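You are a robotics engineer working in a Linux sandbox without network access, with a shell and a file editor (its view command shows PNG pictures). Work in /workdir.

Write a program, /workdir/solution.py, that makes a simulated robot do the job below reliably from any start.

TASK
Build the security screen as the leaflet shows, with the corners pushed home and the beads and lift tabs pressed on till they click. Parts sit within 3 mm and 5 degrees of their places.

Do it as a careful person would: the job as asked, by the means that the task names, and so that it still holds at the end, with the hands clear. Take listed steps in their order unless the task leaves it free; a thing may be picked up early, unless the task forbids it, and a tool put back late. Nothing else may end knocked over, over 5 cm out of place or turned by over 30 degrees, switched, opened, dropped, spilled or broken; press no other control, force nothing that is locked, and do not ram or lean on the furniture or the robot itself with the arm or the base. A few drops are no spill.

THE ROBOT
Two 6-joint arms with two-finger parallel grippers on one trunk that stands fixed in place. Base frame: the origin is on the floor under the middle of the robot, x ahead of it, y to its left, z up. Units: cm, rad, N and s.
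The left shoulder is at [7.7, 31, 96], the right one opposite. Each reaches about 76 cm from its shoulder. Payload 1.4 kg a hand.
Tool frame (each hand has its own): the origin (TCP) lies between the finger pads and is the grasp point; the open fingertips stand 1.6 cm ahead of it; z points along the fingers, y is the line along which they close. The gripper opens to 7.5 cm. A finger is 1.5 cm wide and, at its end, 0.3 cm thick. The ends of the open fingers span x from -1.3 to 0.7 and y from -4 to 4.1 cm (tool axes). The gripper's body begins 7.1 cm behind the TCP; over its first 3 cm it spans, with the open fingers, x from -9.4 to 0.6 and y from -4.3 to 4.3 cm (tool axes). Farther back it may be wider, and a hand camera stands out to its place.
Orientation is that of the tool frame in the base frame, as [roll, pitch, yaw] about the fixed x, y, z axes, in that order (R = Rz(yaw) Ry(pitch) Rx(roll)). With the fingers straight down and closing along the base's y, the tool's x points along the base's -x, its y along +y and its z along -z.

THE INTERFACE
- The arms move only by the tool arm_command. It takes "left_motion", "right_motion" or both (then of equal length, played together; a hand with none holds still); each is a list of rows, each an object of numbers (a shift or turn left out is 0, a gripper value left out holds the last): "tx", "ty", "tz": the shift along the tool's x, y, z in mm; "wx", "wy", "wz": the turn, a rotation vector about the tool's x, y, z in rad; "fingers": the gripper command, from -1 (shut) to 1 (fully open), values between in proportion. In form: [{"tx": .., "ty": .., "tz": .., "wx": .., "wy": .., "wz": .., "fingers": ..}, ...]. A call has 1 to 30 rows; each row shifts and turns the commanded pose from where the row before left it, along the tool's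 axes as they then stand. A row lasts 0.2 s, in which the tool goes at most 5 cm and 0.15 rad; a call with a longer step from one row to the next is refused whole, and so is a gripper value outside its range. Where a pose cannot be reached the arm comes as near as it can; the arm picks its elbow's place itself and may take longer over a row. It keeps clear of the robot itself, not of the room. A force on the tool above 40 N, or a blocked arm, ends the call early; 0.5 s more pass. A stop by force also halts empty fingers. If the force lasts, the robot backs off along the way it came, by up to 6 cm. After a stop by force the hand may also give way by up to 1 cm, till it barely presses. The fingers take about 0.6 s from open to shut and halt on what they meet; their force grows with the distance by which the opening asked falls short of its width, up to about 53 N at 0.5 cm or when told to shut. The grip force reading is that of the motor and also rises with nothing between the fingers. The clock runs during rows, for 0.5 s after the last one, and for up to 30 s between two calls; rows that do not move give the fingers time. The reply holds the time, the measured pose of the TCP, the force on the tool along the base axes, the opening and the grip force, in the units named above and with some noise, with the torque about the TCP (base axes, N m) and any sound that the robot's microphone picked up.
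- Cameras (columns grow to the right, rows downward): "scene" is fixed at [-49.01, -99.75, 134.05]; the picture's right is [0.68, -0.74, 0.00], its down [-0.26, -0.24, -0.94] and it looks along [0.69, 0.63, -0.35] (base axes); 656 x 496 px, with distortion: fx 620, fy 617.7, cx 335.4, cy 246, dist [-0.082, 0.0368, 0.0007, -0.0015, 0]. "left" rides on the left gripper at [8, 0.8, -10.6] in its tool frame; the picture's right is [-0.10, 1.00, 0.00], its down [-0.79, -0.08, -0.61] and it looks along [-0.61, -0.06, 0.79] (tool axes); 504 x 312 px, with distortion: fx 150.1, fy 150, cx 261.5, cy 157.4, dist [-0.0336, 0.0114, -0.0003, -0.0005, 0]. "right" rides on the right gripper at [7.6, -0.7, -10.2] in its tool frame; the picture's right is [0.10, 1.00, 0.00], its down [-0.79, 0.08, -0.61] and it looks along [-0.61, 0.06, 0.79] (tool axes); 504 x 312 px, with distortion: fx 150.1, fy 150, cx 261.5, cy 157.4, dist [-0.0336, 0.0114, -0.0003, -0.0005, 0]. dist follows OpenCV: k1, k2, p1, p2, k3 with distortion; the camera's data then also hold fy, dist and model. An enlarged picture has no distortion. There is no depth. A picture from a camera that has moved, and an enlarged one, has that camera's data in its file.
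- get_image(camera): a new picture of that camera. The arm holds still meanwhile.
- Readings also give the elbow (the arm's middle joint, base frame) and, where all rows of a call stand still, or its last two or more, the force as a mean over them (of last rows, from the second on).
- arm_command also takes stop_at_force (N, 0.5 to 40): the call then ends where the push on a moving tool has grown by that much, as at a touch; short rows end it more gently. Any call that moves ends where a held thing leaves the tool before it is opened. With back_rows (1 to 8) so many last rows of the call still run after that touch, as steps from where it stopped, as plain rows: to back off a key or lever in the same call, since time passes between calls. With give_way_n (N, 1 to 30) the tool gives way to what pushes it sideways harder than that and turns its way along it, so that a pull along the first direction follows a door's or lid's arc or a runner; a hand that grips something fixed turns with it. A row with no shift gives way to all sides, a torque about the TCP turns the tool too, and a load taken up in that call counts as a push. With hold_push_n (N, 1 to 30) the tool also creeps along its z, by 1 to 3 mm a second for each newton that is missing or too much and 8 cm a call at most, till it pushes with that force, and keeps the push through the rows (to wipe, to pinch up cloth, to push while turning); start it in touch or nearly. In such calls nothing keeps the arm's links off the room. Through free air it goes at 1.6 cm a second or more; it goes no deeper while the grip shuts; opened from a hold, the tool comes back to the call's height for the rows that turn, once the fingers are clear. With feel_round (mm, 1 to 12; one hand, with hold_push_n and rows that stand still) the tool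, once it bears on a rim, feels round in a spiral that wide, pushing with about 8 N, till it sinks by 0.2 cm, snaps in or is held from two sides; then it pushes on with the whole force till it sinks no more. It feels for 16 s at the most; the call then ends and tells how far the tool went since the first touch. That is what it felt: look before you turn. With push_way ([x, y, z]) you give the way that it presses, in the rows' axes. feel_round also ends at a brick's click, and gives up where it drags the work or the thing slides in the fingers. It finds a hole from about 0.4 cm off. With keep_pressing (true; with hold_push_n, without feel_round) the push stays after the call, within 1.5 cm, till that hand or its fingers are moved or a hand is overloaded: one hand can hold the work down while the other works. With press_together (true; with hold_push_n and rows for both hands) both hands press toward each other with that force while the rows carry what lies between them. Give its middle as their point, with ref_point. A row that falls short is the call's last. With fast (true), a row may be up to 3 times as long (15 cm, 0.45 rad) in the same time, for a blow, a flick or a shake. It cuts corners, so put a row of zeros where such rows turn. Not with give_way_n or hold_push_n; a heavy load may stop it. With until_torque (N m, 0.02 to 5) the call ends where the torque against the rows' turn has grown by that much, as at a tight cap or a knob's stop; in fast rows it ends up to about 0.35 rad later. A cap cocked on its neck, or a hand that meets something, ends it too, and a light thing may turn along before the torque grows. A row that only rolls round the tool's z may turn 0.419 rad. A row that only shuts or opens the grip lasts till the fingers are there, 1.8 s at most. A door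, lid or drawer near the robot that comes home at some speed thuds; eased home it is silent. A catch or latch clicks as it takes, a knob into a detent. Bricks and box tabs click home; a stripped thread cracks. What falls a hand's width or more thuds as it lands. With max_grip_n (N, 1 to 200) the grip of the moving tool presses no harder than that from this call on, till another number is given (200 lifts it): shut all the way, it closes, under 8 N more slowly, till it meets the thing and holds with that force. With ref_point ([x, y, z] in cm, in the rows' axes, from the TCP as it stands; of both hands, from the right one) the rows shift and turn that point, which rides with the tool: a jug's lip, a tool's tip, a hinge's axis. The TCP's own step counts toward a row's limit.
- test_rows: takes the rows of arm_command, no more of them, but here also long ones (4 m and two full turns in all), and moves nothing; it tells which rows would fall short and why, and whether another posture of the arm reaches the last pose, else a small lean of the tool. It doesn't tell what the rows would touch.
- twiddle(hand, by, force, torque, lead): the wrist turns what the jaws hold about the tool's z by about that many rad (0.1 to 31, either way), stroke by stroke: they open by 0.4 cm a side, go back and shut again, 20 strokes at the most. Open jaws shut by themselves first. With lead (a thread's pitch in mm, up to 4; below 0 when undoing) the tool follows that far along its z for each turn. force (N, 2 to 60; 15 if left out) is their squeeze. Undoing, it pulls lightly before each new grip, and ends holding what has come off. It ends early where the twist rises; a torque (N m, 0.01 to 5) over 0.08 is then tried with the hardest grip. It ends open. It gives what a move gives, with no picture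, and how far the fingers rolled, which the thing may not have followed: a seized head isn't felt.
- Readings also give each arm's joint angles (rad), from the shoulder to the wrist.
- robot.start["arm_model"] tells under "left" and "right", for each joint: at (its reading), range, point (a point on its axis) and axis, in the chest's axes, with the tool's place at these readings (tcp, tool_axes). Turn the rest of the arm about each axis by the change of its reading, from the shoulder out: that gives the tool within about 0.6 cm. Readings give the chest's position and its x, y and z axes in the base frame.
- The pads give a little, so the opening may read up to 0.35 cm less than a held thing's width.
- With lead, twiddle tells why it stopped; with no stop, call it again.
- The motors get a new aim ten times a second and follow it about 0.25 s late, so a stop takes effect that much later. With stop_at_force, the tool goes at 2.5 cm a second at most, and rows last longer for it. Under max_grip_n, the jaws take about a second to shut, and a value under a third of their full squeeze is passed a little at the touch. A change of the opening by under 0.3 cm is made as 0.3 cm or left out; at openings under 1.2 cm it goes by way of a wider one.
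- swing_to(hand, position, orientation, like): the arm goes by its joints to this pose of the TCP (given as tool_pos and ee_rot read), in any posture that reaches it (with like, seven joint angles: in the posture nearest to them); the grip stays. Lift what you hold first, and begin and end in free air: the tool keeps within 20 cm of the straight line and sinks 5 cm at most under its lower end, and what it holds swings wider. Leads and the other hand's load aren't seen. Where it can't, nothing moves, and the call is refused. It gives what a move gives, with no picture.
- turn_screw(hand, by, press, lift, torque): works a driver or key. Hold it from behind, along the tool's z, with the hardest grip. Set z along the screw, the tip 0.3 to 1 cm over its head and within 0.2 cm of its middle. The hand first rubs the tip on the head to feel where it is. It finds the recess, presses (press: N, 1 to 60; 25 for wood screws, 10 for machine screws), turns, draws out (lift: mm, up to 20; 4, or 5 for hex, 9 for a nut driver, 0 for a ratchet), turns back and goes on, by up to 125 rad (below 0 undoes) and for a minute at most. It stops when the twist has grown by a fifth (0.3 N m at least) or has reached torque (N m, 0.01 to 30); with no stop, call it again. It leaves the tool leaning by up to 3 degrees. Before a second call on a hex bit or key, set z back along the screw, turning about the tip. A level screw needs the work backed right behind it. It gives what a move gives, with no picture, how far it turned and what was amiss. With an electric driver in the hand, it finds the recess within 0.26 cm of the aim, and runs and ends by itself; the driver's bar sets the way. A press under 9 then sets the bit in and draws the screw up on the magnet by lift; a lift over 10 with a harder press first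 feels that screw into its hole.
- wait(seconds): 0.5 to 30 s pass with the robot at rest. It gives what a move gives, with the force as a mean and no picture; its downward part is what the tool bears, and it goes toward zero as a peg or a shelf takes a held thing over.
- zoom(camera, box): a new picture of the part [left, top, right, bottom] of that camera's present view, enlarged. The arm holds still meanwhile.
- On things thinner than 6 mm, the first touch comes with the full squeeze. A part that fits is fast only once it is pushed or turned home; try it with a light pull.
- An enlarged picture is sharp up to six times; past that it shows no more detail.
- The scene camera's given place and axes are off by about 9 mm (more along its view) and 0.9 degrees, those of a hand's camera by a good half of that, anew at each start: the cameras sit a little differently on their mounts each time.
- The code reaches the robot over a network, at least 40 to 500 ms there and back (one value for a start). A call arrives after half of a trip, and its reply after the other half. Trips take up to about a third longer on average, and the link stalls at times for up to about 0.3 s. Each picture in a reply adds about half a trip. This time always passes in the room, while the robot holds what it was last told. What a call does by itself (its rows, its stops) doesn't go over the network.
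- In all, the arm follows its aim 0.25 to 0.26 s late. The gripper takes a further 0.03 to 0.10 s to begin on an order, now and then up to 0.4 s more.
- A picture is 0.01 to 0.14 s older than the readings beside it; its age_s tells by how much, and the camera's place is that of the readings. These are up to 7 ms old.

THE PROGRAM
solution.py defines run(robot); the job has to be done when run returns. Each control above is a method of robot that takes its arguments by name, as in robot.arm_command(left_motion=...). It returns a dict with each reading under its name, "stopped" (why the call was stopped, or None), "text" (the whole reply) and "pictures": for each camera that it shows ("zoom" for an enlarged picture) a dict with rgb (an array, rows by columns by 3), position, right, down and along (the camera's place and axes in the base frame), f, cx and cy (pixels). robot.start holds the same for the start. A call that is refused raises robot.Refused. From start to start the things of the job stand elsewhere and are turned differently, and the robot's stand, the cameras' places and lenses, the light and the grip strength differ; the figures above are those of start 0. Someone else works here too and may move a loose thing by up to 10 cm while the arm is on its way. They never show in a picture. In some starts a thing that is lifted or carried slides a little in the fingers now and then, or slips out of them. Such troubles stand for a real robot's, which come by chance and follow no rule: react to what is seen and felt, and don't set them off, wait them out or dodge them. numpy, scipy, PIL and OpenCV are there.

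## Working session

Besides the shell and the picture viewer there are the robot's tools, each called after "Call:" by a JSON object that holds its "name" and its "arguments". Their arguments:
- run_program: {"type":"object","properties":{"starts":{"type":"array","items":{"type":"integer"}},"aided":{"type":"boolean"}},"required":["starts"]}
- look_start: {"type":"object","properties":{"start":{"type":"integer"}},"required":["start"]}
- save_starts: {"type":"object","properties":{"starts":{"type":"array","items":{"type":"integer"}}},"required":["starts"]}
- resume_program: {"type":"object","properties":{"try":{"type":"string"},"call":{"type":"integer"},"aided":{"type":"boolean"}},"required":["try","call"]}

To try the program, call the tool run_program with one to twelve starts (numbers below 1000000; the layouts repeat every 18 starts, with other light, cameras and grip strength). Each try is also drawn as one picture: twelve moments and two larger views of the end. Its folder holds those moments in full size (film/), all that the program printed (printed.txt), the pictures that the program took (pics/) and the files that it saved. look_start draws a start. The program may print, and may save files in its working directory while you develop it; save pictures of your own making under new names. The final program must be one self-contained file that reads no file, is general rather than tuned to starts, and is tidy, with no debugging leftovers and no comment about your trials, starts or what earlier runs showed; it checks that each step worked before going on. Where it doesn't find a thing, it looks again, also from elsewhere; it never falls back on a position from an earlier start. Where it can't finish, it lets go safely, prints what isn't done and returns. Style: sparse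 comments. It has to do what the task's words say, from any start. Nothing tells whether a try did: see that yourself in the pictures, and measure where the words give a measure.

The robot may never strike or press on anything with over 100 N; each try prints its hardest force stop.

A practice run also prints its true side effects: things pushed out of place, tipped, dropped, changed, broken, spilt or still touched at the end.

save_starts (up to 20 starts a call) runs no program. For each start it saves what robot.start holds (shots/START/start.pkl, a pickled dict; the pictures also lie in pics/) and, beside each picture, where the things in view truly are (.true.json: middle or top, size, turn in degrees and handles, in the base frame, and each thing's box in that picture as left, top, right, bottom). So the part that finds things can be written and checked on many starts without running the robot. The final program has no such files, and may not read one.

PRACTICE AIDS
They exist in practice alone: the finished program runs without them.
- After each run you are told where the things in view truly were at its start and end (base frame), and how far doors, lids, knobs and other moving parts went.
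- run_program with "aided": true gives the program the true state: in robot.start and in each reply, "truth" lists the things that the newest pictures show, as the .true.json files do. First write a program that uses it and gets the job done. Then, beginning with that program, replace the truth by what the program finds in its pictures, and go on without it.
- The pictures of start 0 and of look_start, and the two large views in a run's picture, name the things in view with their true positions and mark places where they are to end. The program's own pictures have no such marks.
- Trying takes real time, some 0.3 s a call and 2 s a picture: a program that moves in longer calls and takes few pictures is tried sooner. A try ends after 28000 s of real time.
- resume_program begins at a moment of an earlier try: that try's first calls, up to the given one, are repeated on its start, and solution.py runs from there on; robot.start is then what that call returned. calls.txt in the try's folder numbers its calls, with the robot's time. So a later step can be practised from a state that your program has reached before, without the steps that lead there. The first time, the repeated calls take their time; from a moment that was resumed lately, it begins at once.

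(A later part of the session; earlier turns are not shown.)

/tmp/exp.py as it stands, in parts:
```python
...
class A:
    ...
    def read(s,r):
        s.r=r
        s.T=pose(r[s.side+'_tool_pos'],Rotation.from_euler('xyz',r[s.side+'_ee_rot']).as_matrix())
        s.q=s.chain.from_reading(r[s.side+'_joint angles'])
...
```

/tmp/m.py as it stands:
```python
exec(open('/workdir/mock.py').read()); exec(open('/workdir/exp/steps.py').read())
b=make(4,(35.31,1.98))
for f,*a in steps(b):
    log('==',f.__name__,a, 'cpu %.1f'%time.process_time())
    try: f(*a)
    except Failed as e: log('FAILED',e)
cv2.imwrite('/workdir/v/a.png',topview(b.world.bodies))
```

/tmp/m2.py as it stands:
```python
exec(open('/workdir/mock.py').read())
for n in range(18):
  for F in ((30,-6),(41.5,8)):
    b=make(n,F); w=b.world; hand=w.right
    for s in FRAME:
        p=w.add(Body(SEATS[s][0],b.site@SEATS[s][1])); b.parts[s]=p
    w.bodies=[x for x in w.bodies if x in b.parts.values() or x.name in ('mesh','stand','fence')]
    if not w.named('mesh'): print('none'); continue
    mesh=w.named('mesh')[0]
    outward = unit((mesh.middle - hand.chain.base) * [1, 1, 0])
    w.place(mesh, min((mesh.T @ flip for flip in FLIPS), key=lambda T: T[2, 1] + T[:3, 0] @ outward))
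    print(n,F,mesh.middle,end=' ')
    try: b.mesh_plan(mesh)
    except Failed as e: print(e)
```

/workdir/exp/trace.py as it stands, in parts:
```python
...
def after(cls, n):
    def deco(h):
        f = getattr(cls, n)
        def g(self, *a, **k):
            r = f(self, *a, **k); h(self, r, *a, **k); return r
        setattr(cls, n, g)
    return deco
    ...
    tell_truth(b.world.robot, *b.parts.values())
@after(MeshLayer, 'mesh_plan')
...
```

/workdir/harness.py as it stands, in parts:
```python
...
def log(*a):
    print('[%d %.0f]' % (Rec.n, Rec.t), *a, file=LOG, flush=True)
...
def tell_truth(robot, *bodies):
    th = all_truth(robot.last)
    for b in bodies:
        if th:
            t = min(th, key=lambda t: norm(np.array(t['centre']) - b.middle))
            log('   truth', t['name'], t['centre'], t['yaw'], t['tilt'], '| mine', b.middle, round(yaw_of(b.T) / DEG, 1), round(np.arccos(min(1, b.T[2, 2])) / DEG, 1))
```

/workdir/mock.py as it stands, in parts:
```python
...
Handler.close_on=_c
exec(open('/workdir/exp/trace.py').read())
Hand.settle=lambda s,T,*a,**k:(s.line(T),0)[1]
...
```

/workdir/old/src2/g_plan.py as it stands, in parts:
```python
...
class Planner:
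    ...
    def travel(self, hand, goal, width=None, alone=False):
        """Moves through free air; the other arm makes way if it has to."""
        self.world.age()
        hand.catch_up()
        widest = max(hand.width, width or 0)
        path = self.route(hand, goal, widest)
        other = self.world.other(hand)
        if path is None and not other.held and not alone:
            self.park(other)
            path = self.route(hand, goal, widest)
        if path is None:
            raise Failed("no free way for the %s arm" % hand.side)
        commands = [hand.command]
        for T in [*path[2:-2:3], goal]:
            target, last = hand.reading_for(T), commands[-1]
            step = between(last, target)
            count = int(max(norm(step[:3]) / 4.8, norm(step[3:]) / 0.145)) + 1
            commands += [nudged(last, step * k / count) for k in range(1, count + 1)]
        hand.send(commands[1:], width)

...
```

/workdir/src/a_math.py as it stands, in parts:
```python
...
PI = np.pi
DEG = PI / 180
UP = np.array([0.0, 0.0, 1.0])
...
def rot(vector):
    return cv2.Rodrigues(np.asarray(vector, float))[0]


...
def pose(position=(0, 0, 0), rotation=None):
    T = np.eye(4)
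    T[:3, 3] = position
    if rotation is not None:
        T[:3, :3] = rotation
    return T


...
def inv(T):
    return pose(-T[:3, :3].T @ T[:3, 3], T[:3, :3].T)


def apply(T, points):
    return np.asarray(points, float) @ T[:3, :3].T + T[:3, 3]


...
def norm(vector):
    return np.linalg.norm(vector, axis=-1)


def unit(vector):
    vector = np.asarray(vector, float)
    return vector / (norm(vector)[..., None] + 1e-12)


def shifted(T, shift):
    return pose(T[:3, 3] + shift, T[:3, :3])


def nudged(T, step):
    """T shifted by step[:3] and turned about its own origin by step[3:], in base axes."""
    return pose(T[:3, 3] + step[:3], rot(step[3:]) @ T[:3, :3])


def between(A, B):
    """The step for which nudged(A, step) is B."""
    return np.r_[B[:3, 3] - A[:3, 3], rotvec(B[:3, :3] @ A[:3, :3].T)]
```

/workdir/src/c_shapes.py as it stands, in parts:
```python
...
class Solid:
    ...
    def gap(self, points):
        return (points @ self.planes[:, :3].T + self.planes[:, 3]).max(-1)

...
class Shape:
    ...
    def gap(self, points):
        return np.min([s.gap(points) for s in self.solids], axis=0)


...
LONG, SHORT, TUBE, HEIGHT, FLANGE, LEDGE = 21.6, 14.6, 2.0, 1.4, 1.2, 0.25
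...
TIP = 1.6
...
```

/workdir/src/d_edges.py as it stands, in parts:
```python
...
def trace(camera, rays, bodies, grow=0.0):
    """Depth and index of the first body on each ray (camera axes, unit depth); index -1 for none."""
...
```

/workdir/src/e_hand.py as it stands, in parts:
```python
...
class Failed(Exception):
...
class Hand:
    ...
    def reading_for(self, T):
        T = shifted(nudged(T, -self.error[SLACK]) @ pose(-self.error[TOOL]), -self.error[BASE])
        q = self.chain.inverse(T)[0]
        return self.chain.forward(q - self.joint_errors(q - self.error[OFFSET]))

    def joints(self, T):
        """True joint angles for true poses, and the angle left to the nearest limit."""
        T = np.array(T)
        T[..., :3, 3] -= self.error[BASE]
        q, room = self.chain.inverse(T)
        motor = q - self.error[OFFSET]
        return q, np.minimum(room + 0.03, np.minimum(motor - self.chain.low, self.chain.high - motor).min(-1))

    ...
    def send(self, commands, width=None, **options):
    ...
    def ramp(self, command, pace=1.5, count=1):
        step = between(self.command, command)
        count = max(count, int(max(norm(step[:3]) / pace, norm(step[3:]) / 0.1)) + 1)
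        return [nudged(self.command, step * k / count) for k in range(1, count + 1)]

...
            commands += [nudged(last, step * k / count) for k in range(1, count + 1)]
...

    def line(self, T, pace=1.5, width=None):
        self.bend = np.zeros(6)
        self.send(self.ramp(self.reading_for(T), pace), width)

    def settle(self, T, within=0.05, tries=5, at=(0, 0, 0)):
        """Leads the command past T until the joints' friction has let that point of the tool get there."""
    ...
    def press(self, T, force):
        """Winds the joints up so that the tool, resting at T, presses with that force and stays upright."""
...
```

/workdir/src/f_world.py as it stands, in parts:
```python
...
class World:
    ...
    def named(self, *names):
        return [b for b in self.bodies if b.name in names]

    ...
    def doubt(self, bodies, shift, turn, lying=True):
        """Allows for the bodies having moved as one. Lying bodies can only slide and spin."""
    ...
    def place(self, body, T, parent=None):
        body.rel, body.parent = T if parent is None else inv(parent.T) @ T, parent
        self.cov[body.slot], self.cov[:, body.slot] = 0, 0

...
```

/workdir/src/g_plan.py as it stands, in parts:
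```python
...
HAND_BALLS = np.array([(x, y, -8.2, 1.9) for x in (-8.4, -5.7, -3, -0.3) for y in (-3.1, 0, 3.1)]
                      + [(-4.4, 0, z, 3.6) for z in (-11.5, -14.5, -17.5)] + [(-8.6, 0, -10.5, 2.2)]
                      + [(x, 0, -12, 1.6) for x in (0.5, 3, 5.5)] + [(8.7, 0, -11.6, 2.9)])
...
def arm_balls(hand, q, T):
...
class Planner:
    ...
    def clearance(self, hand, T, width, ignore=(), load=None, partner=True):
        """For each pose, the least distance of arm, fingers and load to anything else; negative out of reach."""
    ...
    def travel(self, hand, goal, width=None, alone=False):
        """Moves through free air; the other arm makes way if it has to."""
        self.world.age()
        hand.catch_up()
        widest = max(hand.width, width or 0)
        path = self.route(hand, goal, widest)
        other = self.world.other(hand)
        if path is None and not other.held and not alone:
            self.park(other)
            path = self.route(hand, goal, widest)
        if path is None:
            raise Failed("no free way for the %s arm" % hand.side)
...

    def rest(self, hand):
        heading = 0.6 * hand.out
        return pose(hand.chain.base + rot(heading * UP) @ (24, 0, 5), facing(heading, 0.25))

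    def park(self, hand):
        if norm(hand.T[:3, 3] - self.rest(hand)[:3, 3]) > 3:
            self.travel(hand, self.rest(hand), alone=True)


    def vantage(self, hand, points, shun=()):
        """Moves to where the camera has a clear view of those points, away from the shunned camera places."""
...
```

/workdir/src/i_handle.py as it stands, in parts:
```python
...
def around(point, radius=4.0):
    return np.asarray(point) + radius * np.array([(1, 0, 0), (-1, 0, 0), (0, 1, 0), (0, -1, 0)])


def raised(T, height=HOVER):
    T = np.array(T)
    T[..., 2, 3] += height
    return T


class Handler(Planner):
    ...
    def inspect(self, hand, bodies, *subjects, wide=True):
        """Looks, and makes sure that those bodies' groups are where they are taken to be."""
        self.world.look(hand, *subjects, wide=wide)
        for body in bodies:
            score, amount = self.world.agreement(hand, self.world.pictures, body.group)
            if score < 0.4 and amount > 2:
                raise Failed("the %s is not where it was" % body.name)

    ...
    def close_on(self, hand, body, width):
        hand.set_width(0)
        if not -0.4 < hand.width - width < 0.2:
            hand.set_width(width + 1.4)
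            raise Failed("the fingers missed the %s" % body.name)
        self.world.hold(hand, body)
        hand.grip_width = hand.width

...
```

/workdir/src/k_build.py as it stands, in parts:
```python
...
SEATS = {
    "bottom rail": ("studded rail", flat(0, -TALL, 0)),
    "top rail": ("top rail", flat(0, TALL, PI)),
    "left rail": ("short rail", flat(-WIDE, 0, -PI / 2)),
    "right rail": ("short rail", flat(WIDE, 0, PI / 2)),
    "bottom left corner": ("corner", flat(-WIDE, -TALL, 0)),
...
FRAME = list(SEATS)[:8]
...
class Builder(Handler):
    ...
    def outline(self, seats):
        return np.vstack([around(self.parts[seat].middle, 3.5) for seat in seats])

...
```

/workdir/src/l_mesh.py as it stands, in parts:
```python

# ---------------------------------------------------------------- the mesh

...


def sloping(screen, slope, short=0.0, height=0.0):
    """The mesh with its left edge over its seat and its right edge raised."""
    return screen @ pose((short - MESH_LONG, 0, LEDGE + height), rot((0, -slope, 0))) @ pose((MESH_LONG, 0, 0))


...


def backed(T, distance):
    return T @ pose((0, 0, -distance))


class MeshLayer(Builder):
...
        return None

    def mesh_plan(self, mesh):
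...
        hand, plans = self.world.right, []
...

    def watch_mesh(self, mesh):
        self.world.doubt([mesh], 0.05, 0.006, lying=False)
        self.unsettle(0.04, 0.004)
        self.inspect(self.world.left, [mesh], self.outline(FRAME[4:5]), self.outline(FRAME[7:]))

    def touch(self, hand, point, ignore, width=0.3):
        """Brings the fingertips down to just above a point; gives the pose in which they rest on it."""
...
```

```bash
cd /workdir && python - <<'EOF'
f='src/l_mesh.py'; s=open(f).read()
tail=s[s.index('    def watch_mesh'):]
s='''

# ---------------------------------------------------------------- the mesh

MESH_LONG, MESH_THICK = 11.85, 0.2
FLIPS = [pose((0, 0, 0.1), rot(PI * axis)) @ pose((0, 0, -0.1)) for axis in np.vstack([np.zeros(3), np.eye(3)])]
BITE, CRADLE = 2.2, 5.0


def sloping(screen, slope, short=0.0, height=0.0):
    """The mesh with its left edge over its seat and its right edge raised."""
    return screen @ pose((short - MESH_LONG, 0, LEDGE + height), rot((0, -slope, 0))) @ pose((MESH_LONG, 0, 0))


def at_edge(y, side, slant, pitch=0.0, width=MESH_THICK):
    """The tool's pose, in the mesh's axes, when the mesh's right edge lies across the lower pad."""
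    inward = np.array([-np.cos(slant), np.sin(slant), 0])
    R = rot((0, -pitch, 0)) @ np.c_[np.cross(side * UP, inward), side * UP, inward]
    return pose((MESH_LONG, y, 0), R) @ pose((0, side * width / 2, BITE - TIP))


def backed(T, distance):
    return T @ pose((0, 0, -distance))


class MeshLayer(Builder):
    def lowering(self, mesh, y, side, slant, slope):
        """Poses in which the open hand lets the mesh's edge down to just above the rail, and its slope then."""
        hand, screen = self.world.right, self.screen("left rail")
        first = np.array([slope - 0.1, slant, 0.1])
        for pitch, turned in itertools.product(np.arange(22, 45, 4) * DEG, np.minimum(slant, np.array([25, 12, 0]) * DEG)):
            low = np.arcsin((1.75 + BITE * np.sin(pitch)) / (2 * MESH_LONG))
            path = [sloping(screen, a, 0.4) @ at_edge(y, side, b, c, CRADLE)
                    for a, b, c in np.linspace(first, (low, turned, pitch - low), 14)]
            if self.clearance(hand, path + [shifted(path[-1], 4 * screen[:3, 0])], CRADLE, [mesh], partner=False).min() > 0.25:
                return path, low
        return None

    def mesh_plan(self, mesh):
        """The hold and the slope with which the right hand gets the mesh from the stand into the frame."""
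        hand, plans = self.world.right, []
        for hold in itertools.product((-6.8, -4, -1), (-1, 1), np.arange(0, 66, 8) * DEG):
            rel, T = at_edge(*hold), mesh.T @ at_edge(*hold)
            if ((mesh.shape.gap(apply(rel, HAND_BALLS[:, :3])) - HAND_BALLS[:, 3]).min() < 0.8
                    or self.clearance(hand, [backed(T, 5), T, raised(T, 5)], 3.0, [mesh], partner=False).min() < 1):
                continue
            for slope in np.arange(15, 52, 3) * DEG:
                poses = [sloping(self.screen(), slope, 0.5, height) @ rel for height in (0, 4)]
                if self.clearance(hand, poses, CRADLE, [mesh], partner=False).min() > 1:
                    room = hand.joints([T, backed(T, 5), *poses])[1].min()
                    plans.append((hold[2] - 0.1 * hold[0] + 5 * slope + 0.2 / room, hold, slope))
        for _, hold, slope in sorted(plans)[:60]:
            if self.lowering(mesh, *hold, slope):
                return hold, slope
        raise Failed("no grip brings the mesh into the frame")

    def take_mesh(self, mesh):
        world, hand = self.world, self.world.right
        outward = unit((mesh.middle - hand.chain.base) * [1, 1, 0])
        world.place(mesh, min((mesh.T @ flip for flip in FLIPS), key=lambda T: T[2, 1] + T[:3, 0] @ outward))
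        hold, slope = self.mesh_plan(mesh)
        self.travel(hand, backed(mesh.T @ at_edge(*hold), 5), 3.0)
        world.doubt([mesh], 0.25, 0.02, lying=False)
        self.inspect(hand, [mesh], around((mesh.T @ at_edge(*hold))[:3, 3], 5))
        T = mesh.T @ at_edge(*hold)
        hand.line(backed(T, 4))
        hand.line(T, 1.0)
        if hand.settle(T, 0.08, 4) > 0.35:
            raise Failed("the fingers met something at the mesh")
        self.close_on(hand, mesh, MESH_THICK)
        hand.send(hand.ramp(raised(hand.command, 5), 0.6))
        return hold, slope

    def lay_mesh(self):
        world, hand, helper = self.world, self.world.right, self.world.left
        mesh = world.named("mesh")[0]
        hold, slope = self.take_mesh(mesh)

        def tool(short, height):
            return sloping(self.screen("left rail"), slope, short, height) @ inv(mesh.rel)

        self.travel(hand, tool(0.6, 4))
        self.vantage(helper, np.vstack([self.outline(FRAME[4:]), mesh.points]))
        world.doubt([mesh], 0.3, 0.03, lying=False)
        for short, height, within in ((0.6, 1.8, 0.1), (0.6, 1.5, 0.05), (0.5, 0.6, 0.07), (0.4, 0.05, 0.1)):
            self.watch_mesh(mesh)
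            edge = apply(mesh.rel, (-MESH_LONG, 0, 0))
            hand.send(hand.ramp(nudged(hand.command, between(hand.T, tool(short, height))), 0.5))
            if hand.settle(tool(short, height), within, 4, edge) > 0.4:
                raise Failed("the mesh met something on its way down")
        path, low = self.lowering(mesh, *hold, slope)
        slip = between(sloping(self.screen("left rail"), slope, 0.4) @ at_edge(*hold), hand.T)[:3] * [1, 1, 0]
        trim = between(hand.reading_for(hand.T), hand.command)
        for width in (1.5, 3, CRADLE):
            hand.send([hand.command], width)
        hand.held = None
        world.place(mesh, sloping(self.screen("left rail"), low, 0.4))
        hand.follow([nudged(hand.reading_for(shifted(T, slip)), trim) for T in path], 0.8)
        world.doubt([mesh], 0.4, 0.03)
        for _ in range(4):
            world.doubt([mesh], 0.1, 0.01)
            self.watch_mesh(mesh)
            miss = self.mesh_miss(mesh)
            if abs(miss[0, 0]) < 0.06 and abs(miss[1, 1]) < 0.06:
                break
            hand.settle(shifted(hand.T, self.screen()[:3, :2] @ miss.diagonal()), 0.04, 3)
        spot = self.touch(helper, apply(mesh.T, (1.3 - MESH_LONG, 0, MESH_THICK)), [mesh])
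        helper.press(spot, -2.5 * UP)
        hand.send(hand.ramp(shifted(hand.command, 4 * self.screen()[:3, 0]), 0.3))
        self.parts["mesh"] = mesh
        world.place(mesh, self.screen("left rail") @ SEATS["mesh"][1])
        helper.line(raised(spot))
        hand.line(raised(hand.T, 4))
        self.park(hand)
        world.doubt([mesh], 0.15, 0.015, lying=False)

    def mesh_miss(self, mesh):
        """How far the middles of the mesh's left and right edge are from their seats, in the screen's axes."""
        return np.array([(x, 0) - apply(inv(self.screen(rail)) @ mesh.T, (x, 0, 0))[:2]
                         for x, rail in ((-MESH_LONG, "left rail"), (MESH_LONG, "right rail"))])

'''+tail
open(f,'w').write(s)
f='src/e_hand.py'; s=open(f).read()
s=s.replace('''    def line(self''','''    def follow(self, targets, pace, width=None):
        commands = [self.command]
        for target in targets:
            last, step = commands[-1], between(commands[-1], target)
            count = int(max(norm(step[:3]) / pace, norm(step[3:]) / 0.145)) + 1
            commands += [nudged(last, step * k / count) for k in range(1, count + 1)]
        self.send(commands[1:], width)

    def line(self''')
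open(f,'w').write(s)
f='src/g_plan.py'; s=open(f).read()
a=s.index('        commands = [hand.command]'); b=s.index('    def rest(')
s=s[:a]+'''        hand.follow([hand.reading_for(T) for T in [*path[2:-2:3], goal]], 4.8, width)

'''+s[b:]
s=s.replace('''        for ball in avoid:
            balls = arm_balls(hand, hand.joints(poses)[0], poses)
            free &= (norm(balls[..., :3] - ball[:3]) - balls[..., 3]).min(1) > ball[3] + 4
''','').replace('avoid=(), ','')
open(f,'w').write(s)
f='exp/trace.py'; s=open(f).read()
s=s[:s.index("@after(MeshLayer, 'mesh_plan')")]+'''@after(MeshLayer, 'mesh_plan')
def _(self, r, mesh): log('   mesh plan', np.array(r[0]) * [1, 1, 57.3], 'slope', r[1] / DEG, 'low', self.lowering(mesh, *r[0], r[1])[1] * 23.7)
@after(MeshLayer, 'watch_mesh')
def _(self, r, mesh): log('   mesh miss', self.mesh_miss(mesh).ravel(), 'edge z', apply(mesh.T, [(-11.85, -8.35, 0), (-11.85, 8.35, 0), (11.85, 0, 0)])[:, 2]); tell_truth(self.world.robot, mesh)
'''
open(f,'w').write(s)
EOF
sed -i 's/((30,-6),(30,8),(41.5,-6),(41.5,8))/((30,-6),(41.5,8))/' /tmp/m2.py; time python /tmp/m2.py;  python /tmp/m.py | grep -v "slide plays\|agree\|  press \|touch" | cut -c1-150 | sed -n '/lay_mesh/,$p'
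```

```text
0 (30, -6) [ 59.6  -38.8   82.95] [0 0]    mesh plan [-1. -1. 24.] slope 18.0 low 2.5792226728860257
0 (41.5, 8) [ 59.6  -38.8   82.95] [0 0]    mesh plan [-1. -1. 24.] slope 18.0 low 2.5792226728860257
1 (30, -6) [ 49.6  -32.4   82.95] [0 0]    mesh plan [-4. -1. 40.] slope 27.0 low 2.5792226728860257
1 (41.5, 8) [ 49.6  -32.4   82.95] [0 0]    mesh plan [-4. -1. 40.] slope 21.0 low 2.5792226728860257
2 (30, -6) [ 42.9  -38.7   82.95] [0 0]    mesh plan [-6.8 -1.  40. ] slope 33.0 low 2.5792226728860257
2 (41.5, 8) [ 42.9  -38.7   82.95] [0 0]    mesh plan [-6.8 -1.  40. ] slope 27.0 low 2.5792226728860257
3 (30, -6) [ 52.2  -36.4   82.95] [0 0]    mesh plan [-1. -1. 32.] slope 18.0 low 2.5792226728860257
3 (41.5, 8) [ 52.2  -36.4   82.95] [0 0]    mesh plan [-1. -1. 32.] slope 18.0 low 2.5792226728860257
4 (30, -6) [ 45.6  -35.8   82.95] [0 0]    mesh plan [-4. -1. 56.] slope 33.0 low 2.5792226728860257
4 (41.5, 8) [ 45.6  -35.8   82.95] [0 0]    mesh plan [-4. -1. 56.] slope 29.999999999999996 low 2.5792226728860257
5 (30, -6) [ 39.3  -30.1   82.95] no grip brings the mesh into the frame
5 (41.5, 8) [ 39.3  -30.1   82.95] no grip brings the mesh into the frame
6 (30, -6) [ 56.6  -49.3   82.95] [0 0]    mesh plan [-1. -1. 16.] slope 18.0 low 2.5792226728860257
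6 (41.5, 8) [ 56.6  -49.3   82.95] [0 0]    mesh plan [-4. -1.  8.] slope 14.999999999999998 low 2.5792226728860257
7 (30, -6) [ 53.   -39.9   82.95] [0 0]    mesh plan [-1. -1. 32.] slope 18.0 low 2.5792226728860257
7 (41.5, 8) [ 53.   -39.9   82.95] [0 0]    mesh plan [-1. -1. 32.] slope 18.0 low 2.5792226728860257
8 (30, -6) [ 50.3  -47.8   82.95] [0 0]    mesh plan [-4. -1. 40.] slope 27.0 low 2.5792226728860257
8 (41.5, 8) [ 50.3  -47.8   82.95] [0 0]    mesh plan [-4. -1. 40.] slope 21.0 low 2.5792226728860257
9 (30, -6) [ 51.5  -31.6   82.95] [0 0]    mesh plan [-1. -1. 16.] slope 18.0 low 2.5792226728860257
9 (41.5, 8) [ 51.5  -31.6   82.95] [0 0]    mesh plan [-1. -1. 24.] slope 18.0 low 2.5792226728860257
10 (30, -6) [ 43.5  -46.8   82.95] [0 0]    mesh plan [-1.  1. 16.] slope 14.999999999999998 low 2.5792226728860257
10 (41.5, 8) [ 43.5  -46.8   82.95] [0 0]    mesh plan [-1.  1. 24.] slope 14.999999999999998 low 2.5792226728860257
11 (30, -6) [ 45.3  -37.3   82.95] [0 0]    mesh plan [-6.8 -1.  40. ] slope 33.0 low 2.5792226728860257
11 (41.5, 8) [ 45.3  -37.3   82.95] [0 0]    mesh plan [-6.8 -1.  40. ] slope 27.0 low 2.5792226728860257
12 (30, -6) [ 40.6  -34.3   82.95] [0 0]    mesh plan [-6.8 -1.  40. ] slope 33.0 low 2.5792226728860257
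12 (41.5, 8) [ 40.6  -34.3   82.95] [0 0]    mesh plan [-6.8 -1.  40. ] slope 27.0 low 2.5792226728860257
13 (30, -6) [ 40.9  -34.9   82.95] [0 0]    mesh plan [-6.8 -1.  40. ] slope 33.0 low 2.5792226728860257
13 (41.5, 8) [ 40.9  -34.9   82.95] [0 0]    mesh plan [-6.8 -1.  40. ] slope 27.0 low 2.5792226728860257
14 (30, -6) [ 55.2  -37.9   82.95] [0 0]    mesh plan [-1. -1. 24.] slope 18.0 low 2.5792226728860257
14 (41.5, 8) [ 55.2  -37.9   82.95] [0 0]    mesh plan [-1. -1. 24.] slope 18.0 low 2.5792226728860257
15 (30, -6) [ 56.1  -45.5   82.95] [0 0]    mesh plan [-1. -1. 16.] slope 18.0 low 2.5792226728860257
15 (41.5, 8) [ 56.1  -45.5   82.95] [0 0]    mesh plan [-1. -1. 16.] slope 18.0 low 2.5792226728860257
16 (30, -6) [ 54.   -39.    82.95] [0 0]    mesh plan [-1. -1. 32.] slope 18.0 low 2.5792226728860257
16 (41.5, 8) [ 54.   -39.    82.95] [0 0]    mesh plan [-1. -1. 32.] slope 18.0 low 2.5792226728860257
17 (30, -6) [ 44.1  -47.4   82.95] [0 0]    mesh plan [-6.8 -1.  40. ] slope 33.0 low 2.5792226728860257
17 (41.5, 8) [ 44.1  -47.4   82.95] [0 0]    mesh plan [-6.8 -1.  40. ] slope 27.0 low 2.5792226728860257
[210 343] == lay_mesh [] cpu 4.6
[210 343]    mesh plan [-4. -1. 56.] slope 33.0 low 2.5792226728860257
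[217 362] vantage left ..
[218 364]    mesh miss [-0.6  -0.    3.22 -0.  ] edge z [78.25 78.25 91.16]
[220 367]    mesh miss [-0.6  -0.    3.22 -0.  ] edge z [76.05 76.05 88.96]
[222 369]    mesh miss [-0.6   0.    3.22 -0.  ] edge z [75.75 75.75 88.66]
[224 371]    mesh miss [-0.5   0.    3.32 -0.  ] edge z [74.85 74.85 87.76]
[230 380]    mesh miss [-0.4   0.   -0.26 -0.  ] edge z [74.25 74.25 76.82]
[231 381]    mesh miss [-0.4   0.   -0.26 -0.  ] edge z [74.25 74.25 76.82]
[232 382]    mesh miss [-0.4   0.   -0.26 -0.  ] edge z [74.25 74.25 76.82]
[233 383]    mesh miss [-0.4   0.   -0.26 -0.  ] edge z [74.25 74.25 76.82]
[243 406] == square_up [] cpu 5.4
[243 406] vantage left ..
[244 409] == lay_bead ['left bead'] cpu 5.5
[244 409] pick left <short bead [ 33.7 -13.2]> grip(w1.1 c0.0 at [0.  0.  2.2] tilt 0)
[259 434] == press_on ['left bead', (0, -6, 6)] cpu 5.7
[295 475] FAILED the left bead did not click
[295 475] == lay_bead ['right bead'] cpu 5.9
[295 475] relay <short bead [ 57.  -17.7]> [[left,[..29]],[left,[..29]]] ..
[295 475] pick right <short bead [ 57.  -17.7]> grip(w1.1 c0.1 at [-0.3  0.   1.9] tilt 14)
[301 485] put right T([28.2 -4.8 74. ] yaw 95)
[306 496] pick left <short bead [28.2 -4.8]> grip(w1.1 c0.0 at [0.1 0.  2.3] tilt 7)
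[322 525] == press_on ['right bead', (0, -6, 6)] cpu 6.3
[358 566] FAILED the right bead did not click
[358 566] == lay_bead ['bottom bead'] cpu 6.5
[358 566] relay <brown bead [ 42.9 -27.2]> [[left,[..59]],[left,[..59]]] ..
[358 566] pick right <brown bead [ 42.9 -27.2]> grip(w1.1 c0.0 at [-0.1  0.   1.9] tilt 7)
[364 575] put right T([ 37.8 -16.6  74. ] yaw -19)
[369 582] pick left <brown bead [ 37.8 -16.6]> grip(w1.1 c0.3 at [-0.4  0.   2.3] tilt 21)
[385 609] == press_on ['bottom bead', (0, -6, 6)] cpu 7.0
[421 650] FAILED the bottom bead did not click
[421 650] == lay_bead ['top bead'] cpu 7.2
[421 650] relay <black bead [ 26.6 -36.9]> [[left,[..60]],[left,[..60]]] ..
[421 650] pick right <black bead [ 26.6 -36.9]> grip(w1.1 c0.0 at [-0.1  0.   1.9] tilt -7)
[427 659] put right T([ 29.6 -16.7  74. ] yaw -76)
[433 674] pick left <black bead [ 29.6 -16.7]> grip(w1.1 c0.1 at [-0.3  0.   2.3] tilt 14)
[450 709] == press_on ['top bead', (0, -6, 6)] cpu 7.7
[486 753] FAILED the top bead did not click
[486 753] == lay_tab ['left tab'] cpu 7.9
[486 753] stand_up <tab [45.1 -5.9]>
[486 753] pick right <tab [45.1 -5.9]> grip(w2.8 c0.7 at [0.  1.1 1.2] tilt -62)
[492 764] put right T([43.4 -6.6 74.4] yaw -158)
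[497 773] pick left <tab [43.2 -6.2]> grip(w1.6 c0.1 at [ 0.3 -0.   2.2] tilt 14)
[513 800] == press_on ['left tab', (0,)] cpu 8.4
[525 814] FAILED the left tab did not click
[525 814] == lay_tab ['right tab'] cpu 8.4
[525 814] stand_up <tab [ 30.5 -35.6]>
[525 814] pick right <tab [ 30.5 -35.6]> grip(w2.8 c0.3 at [0.  1.1 1.1] tilt 75)
[531 823] put right T([ 30.9 -22.4  74.4] yaw 40)
[536 832] relay <tab [ 31.2 -22.7]> [[left,[..23]],[left,[..23]]] ..
[536 832] pick right <tab [ 31.2 -22.7]> grip(w2.8 c0.0 at [-0.  -0.1  1.9] tilt -7)
[542 841] put right T([ 27.2 -16.5  74. ] yaw 145)
[547 851] pick left <tab [ 27.2 -16.5]> grip(w2.8 c0.0 at [-0.  -0.1  2.2] tilt 7)
[564 886] == press_on ['right tab', (0,)] cpu 9.0
[576 899] FAILED the right tab did not click
[576 899] == square_up [] cpu 9.1
[576 899] vantage left ..
real	0m5.326s
user	0m5.252s
sys	0m0.177s
```

```bash
cd /workdir && ls && wc -l src/*.py exp/*.py *.py && cat build.sh
```

```text
ba.py
build.sh
dev.py
dims.py
exp
exp_base.py
fingfit.py
harness.py
kinfit.py
mock.py
montage.py
old
pics
plot.py
runs
shots
solution.py
src
start0
stiff.py
v
    73 src/a_math.py
    72 src/b_kin.py
   122 src/c_shapes.py
   175 src/d_edges.py
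   175 src/e_hand.py
   198 src/f_world.py
   188 src/g_plan.py
    58 src/h_grips.py
   210 src/i_handle.py
   228 src/k_build.py
   141 src/l_mesh.py
    87 src/m_trim.py
    32 exp/e1.py
    35 exp/e2.py
    25 exp/e3.py
    35 exp/e4.py
    22 exp/e5.py
    22 exp/e6.py
     7 exp/e7.py
    56 exp/lib.py
    32 exp/steps.py
    59 exp/trace.py
    63 ba.py
    32 dev.py
    25 dims.py
    28 exp_base.py
    43 fingfit.py
    83 harness.py
    26 kinfit.py
    34 mock.py
    12 montage.py
    11 plot.py
  1550 solution.py
    16 stiff.py
  3975 total
#!/bin/bash
# usage: build.sh [extra files...]   (no args: the final program)
cd /workdir && cat src/*.py "$@" > solution.py
```

```bash
cd /workdir && cat src/a_math.py src/b_kin.py src/c_shapes.py
```

```text
import itertools

import cv2
import numpy as np
from scipy import ndimage
from scipy.spatial import ConvexHull, cKDTree
from scipy.spatial.transform import Rotation

PI = np.pi
DEG = PI / 180
UP = np.array([0.0, 0.0, 1.0])


# ---------------------------------------------------------------- poses

def rot(vector):
    return cv2.Rodrigues(np.asarray(vector, float))[0]


def rotvec(matrix):
    return Rotation.from_matrix(matrix[:3, :3]).as_rotvec()


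def pose(position=(0, 0, 0), rotation=None):
    T = np.eye(4)
    T[:3, 3] = position
    if rotation is not None:
        T[:3, :3] = rotation
    return T


def flat(x, y, yaw, z=0.0):
    return pose((x, y, z), rot((0, 0, yaw)))


def inv(T):
    return pose(-T[:3, :3].T @ T[:3, 3], T[:3, :3].T)


def apply(T, points):
    return np.asarray(points, float) @ T[:3, :3].T + T[:3, 3]


def yaw_of(T):
    return np.arctan2(T[1, 0], T[0, 0])


def wrap(angle):
    return (angle + PI) % (2 * PI) - PI


def norm(vector):
    return np.linalg.norm(vector, axis=-1)


def unit(vector):
    vector = np.asarray(vector, float)
    return vector / (norm(vector)[..., None] + 1e-12)


def shifted(T, shift):
    return pose(T[:3, 3] + shift, T[:3, :3])


def nudged(T, step):
    """T shifted by step[:3] and turned about its own origin by step[3:], in base axes."""
    return pose(T[:3, 3] + step[:3], rot(step[3:]) @ T[:3, :3])


def between(A, B):
    """The step for which nudged(A, step) is B."""
    return np.r_[B[:3, 3] - A[:3, 3], rotvec(B[:3, :3] @ A[:3, :3].T)]


# ---------------------------------------------------------------- kinematics

class Chain:
    """Closed-form kinematics. Joints: base yaw, three pitches, wrist swing, tool roll."""

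    def __init__(self, model, chest):
        R, t, points, axes = np.eye(3), np.zeros(3), [], []
        used = [i for i, axis in enumerate(model["axis"]) if norm(np.array(axis)) > 0.5]
        for i in used:
            axis, point = unit(model["axis"][i]), np.array(model["point"][i])
            points.append(R @ point + t + chest)
            axes.append(R @ axis)
            back = rot(-model["at"][i] * axis)
            t, R = t + R @ (point - back @ point), R @ back
        tool_axes = R @ np.array(model["tool_axes"]).T
        self.base = np.r_[points[0][:2], points[1][2]]
        self.shoulder = points[1][0] - points[0][0]
        self.upper = points[2][2] - points[1][2]
        fore = points[3] - points[2]
        self.fore, self.crook = np.hypot(fore[0], fore[2]), np.arctan2(fore[0], fore[2])
        self.neck = points[4][2] - points[3][2]
        self.wrist = tool_axes.T @ (points[3] + self.neck * UP - (R @ model["tcp"] + t + chest))
        self.sign = np.sign([axes[0][2], axes[1][1], axes[2][1], axes[3][1], axes[4][0], axes[5] @ tool_axes[:, 2]])
        self.zero = np.array([0, 0, 0, 0, np.arctan2(-tool_axes[1, 2], tool_axes[2, 2]), 0])
        self.used = used
        ends = np.array(model["range"])[used] * self.sign[:, None] + self.zero[:, None]
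        self.low, self.high = ends.min(1), ends.max(1)
        self.low[2] = 0.1 - self.crook

    def from_reading(self, angles):
        return np.array(angles)[self.used] * self.sign + self.zero

    def frames(self, q):
        """Points on the six joint axes, the axes, and the tool's pose."""
        out, side = np.array([np.cos(q[0]), np.sin(q[0]), 0]), np.array([-np.sin(q[0]), np.cos(q[0]), 0])
        points = [self.base, self.base + self.shoulder * out]
        pitch = q[1] + q[2] + q[3]
        for length, angle in ((self.upper, q[1]), (self.fore, q[1] + q[2] + self.crook), (self.neck, pitch)):
            points.append(points[-1] + length * (np.sin(angle) * out + np.cos(angle) * UP))
        neck = rot(q[0] * UP) @ rot((0, pitch, 0))
        R = neck @ rot((q[4], 0, 0)) @ rot(q[5] * UP)
        axes = np.array([UP, side, side, side, neck[:, 0], R[:, 2]])
        return np.array(points + points[-1:]), axes, pose(points[-1] - R @ self.wrist, R)

    def forward(self, q):
        return self.frames(q)[2]

    def jacobian(self, q):
        points, axes, T = self.frames(q)
        return np.vstack([np.cross(axes, T[:3, 3] - points).T, axes.T])

    def inverse(self, T):
        """Joint angles for one pose or a stack of poses, and the angle left to the nearest limit."""
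        R = T[..., :3, :3]
        w = T[..., :3, 3] + R @ self.wrist - self.base
        yaw = np.arctan2(w[..., 1], w[..., 0])
        c, s = np.cos(yaw)[..., None], np.sin(yaw)[..., None]
        out, side, up = c * R[..., 0, :] + s * R[..., 1, :], c * R[..., 1, :] - s * R[..., 0, :], R[..., 2, :]
        swing = -np.arcsin(np.clip(side[..., 2], -1, 1))
        pitch = np.arctan2(out[..., 2], up[..., 2]) % (2 * PI)
        roll = np.arctan2(side[..., 0], side[..., 1])
        r = np.hypot(w[..., 0], w[..., 1]) - self.shoulder - self.neck * np.sin(pitch)
        z = w[..., 2] - self.neck * np.cos(pitch)
        cosine = (r * r + z * z - self.upper ** 2 - self.fore ** 2) / (2 * self.upper * self.fore)
        bend = np.arccos(np.clip(cosine, -1, 1))
        lift = np.arctan2(r, z) - np.arctan2(self.fore * np.sin(bend), self.upper + self.fore * np.cos(bend))
        elbow = bend - self.crook
        q = np.stack([yaw, lift, elbow, pitch - lift - elbow, swing, roll], -1)
        room = np.minimum(q - self.low, self.high - q).min(-1)
        return q, room - np.maximum(cosine - 1, 0)


# ---------------------------------------------------------------- shapes (cm)

class Solid:
    """A convex piece: its corners, face planes and sharp edges."""

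    def __init__(self, points, sharp=True):
        points = np.array(points, float)
        hull = ConvexHull(points)
        self.points = points[hull.vertices]
        self.planes = np.unique(hull.equations.round(6) + 0.0, axis=0)
        on = np.abs(self.points @ self.planes[:, :3].T + self.planes[:, 3]) < 1e-4
        pairs = itertools.combinations(range(len(self.points)), 2) if sharp else ()
        self.edges = [self.points[[i, j]] for i, j in pairs if (on[i] & on[j]).sum() > 1]

    def gap(self, points):
        return (points @ self.planes[:, :3].T + self.planes[:, 3]).max(-1)

    def entry(self, eye, rays, grow=0.0):
        """How far along each ray it enters the piece; inf for a miss."""
        rate = rays @ self.planes[:, :3].T + 1e-12
        at = (grow - self.planes[:, :3] @ eye - self.planes[:, 3]) / rate
        near = np.where(rate < 0, at, 0).max(1)
        far = np.where(rate > 0, at, np.inf).min(1)
        return np.where(near < far, near, np.inf)


class Shape:
    """A union of convex pieces, with the creases of its surface as straight segments."""

    def __init__(self, *solids):
        self.solids = solids
        self.points = np.vstack([s.points for s in solids])
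        self.middle = (self.points.min(0) + self.points.max(0)) / 2
        edges = []
        turn = (np.arange(24) + 0.5) * PI / 12
        for a, b in (edge for s in solids for edge in s.edges):
            n = max(2, int(round(norm(b - a) / 0.05)))
            across = np.linalg.svd((b - a)[None])[2][1:]
            ring = 0.01 * np.c_[np.cos(turn), np.sin(turn)] @ across
            along = a + (b - a) * ((np.arange(n) + 0.5) / n)[:, None]
            filled = (self.gap(along[:, None] + ring) < 0).mean(1)
            for run in ndimage.find_objects(ndimage.label((abs(filled - 0.5) > 0.05) & (filled < 0.95))[0]):
                ends = a + (b - a) * np.array([[run[0].start], [run[0].stop]]) / n
                if not any(norm(ends.mean(0) - e.mean(0)) < 0.02 for e in edges):
                    edges.append(ends)
        self.edges = np.array(edges).reshape(-1, 2, 3)
        dots = np.vstack([self.points] + [np.linspace(a, b, int(norm(b - a)) + 2) for s in solids for a, b in s.edges])
        self.dots = dots[np.unique(np.floor(dots / 0.7), axis=0, return_index=True)[1]]

    def gap(self, points):
        return np.min([s.gap(points) for s in self.solids], axis=0)


def box(xs, ys, zs, sharp=True):
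    return Solid(list(itertools.product(xs, ys, zs)), sharp)


def plate(xs, ys, height):
    """A low box, whose lower edges are lost in its shadow."""
    solid = box(xs, ys, (0, height))
    solid.edges = [edge for edge in solid.edges if edge[:, 2].min() > 0]
    return solid


def peg(x, y, radius, low, high):
    ring = [(x + radius * np.cos(a), y + radius * np.sin(a)) for a in np.arange(8) * PI / 4]
    return Solid([(*p, z) for p in ring for z in (low, high)], sharp=False)


LONG, SHORT, TUBE, HEIGHT, FLANGE, LEDGE = 21.6, 14.6, 2.0, 1.4, 1.2, 0.25
SHOULDER, TANG, STUD = 2.2, 2.2, 6.0


def rail_shape(length, studs=()):
    """Origin under the tube's middle, x along it, the flange towards +y."""
    xs = (-length / 2, length / 2)
    return Shape(box(xs, (-1, 1), (0, HEIGHT)), plate(xs, (1, 1 + FLANGE), LEDGE),
                 *[peg(x, 0, 0.25, HEIGHT, 1.9) for x in studs])


def corner_shape():
    """Origin under the crossing of the tubes' axes, tangs along +x and +y."""
    tang = [(x, y * (0.78 - cut), 0.7 + z * (0.48 - cut)) for y in (-1, 1) for z in (-1, 1)
            for x, cut in ((SHOULDER, 0), (SHOULDER + TANG - 0.2, 0), (SHOULDER + TANG, 0.18))]
    return Shape(box((-1, SHOULDER), (-1, 1), (0, HEIGHT)), box((-1, 1), (1, SHOULDER), (0, HEIGHT)),
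                 plate((1, SHOULDER), (1, SHOULDER), LEDGE), Solid(tang), Solid(np.array(tang)[:, [1, 0, 2]]))


def bead_shape(length):
    section = [(a * y, 0.6 + b * z) for y, z in ((0.55, 0.5), (0.45, 0.6)) for a in (-1, 1) for b in (-1, 1)]
    return Shape(Solid([(x, *p) for x in (-length / 2, length / 2) for p in section]))


SHAPES = {
    "studded rail": rail_shape(LONG, (-STUD, STUD)),
    "top rail": rail_shape(LONG),
    "short rail": rail_shape(SHORT),
    "corner": corner_shape(),
    "short bead": bead_shape(16.8),
    "black bead": bead_shape(21.4),
    "brown bead": bead_shape(21.4),
    "tab": Shape(box((-1.4, 1.4), (-0.8, 0.8), (0, 1.0)), box((-1.4, 1.4), (-0.17, 0.17), (1.0, 2.0))),
    "fence": Shape(plate((-9.5, 9.5), (-1.1, 1.1), 0.4), *[peg(x, 0, 0.35, 0.4, 0.6) for x in (-7.5, 0, 7.5)]),
    "stand": Shape(box((-7, 7), (-2.8, 2.8), (0, 3.2))),
    "mesh": Shape(box((-11.85, 11.85), (-8.35, 8.35), (0, 0.2))),
}


def finger_shape(side, spare=0.0):
    """In tool axes, with the pad at y = 0."""
    levels = [(TIP + spare, 0.0, 0.27, -0.57), (-1.1, 0.02, 0.75, -2.85), (-4.7, 0.3, 2.23, -5.9), (-7.1, 0.3, 2.25, -9.5)]
    return Shape(*[Solid([(x, side * y, z) for z, inner, outer, back in pair for y in (inner - spare, outer + spare)
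                          for x in (0.57 + spare, back - spare)], sharp=not spare) for pair in zip(levels, levels[1:])])


TIP = 1.6
FINGERS = {side: finger_shape(side) for side in (-1, 1)}
FINGER_COVERS = {side: finger_shape(side, 0.1) for side in (-1, 1)}
PALM = Shape(box((-9.8, 1.0), (-5, 5), (-9.6, -6.9), False), box((-7.8, -1), (-3.4, 3.4), (-27, -9), False))
CAMERA_BOOM = Shape(box((-1, 11), (-2.5, 2.5), (-14, -9.5), False))
```

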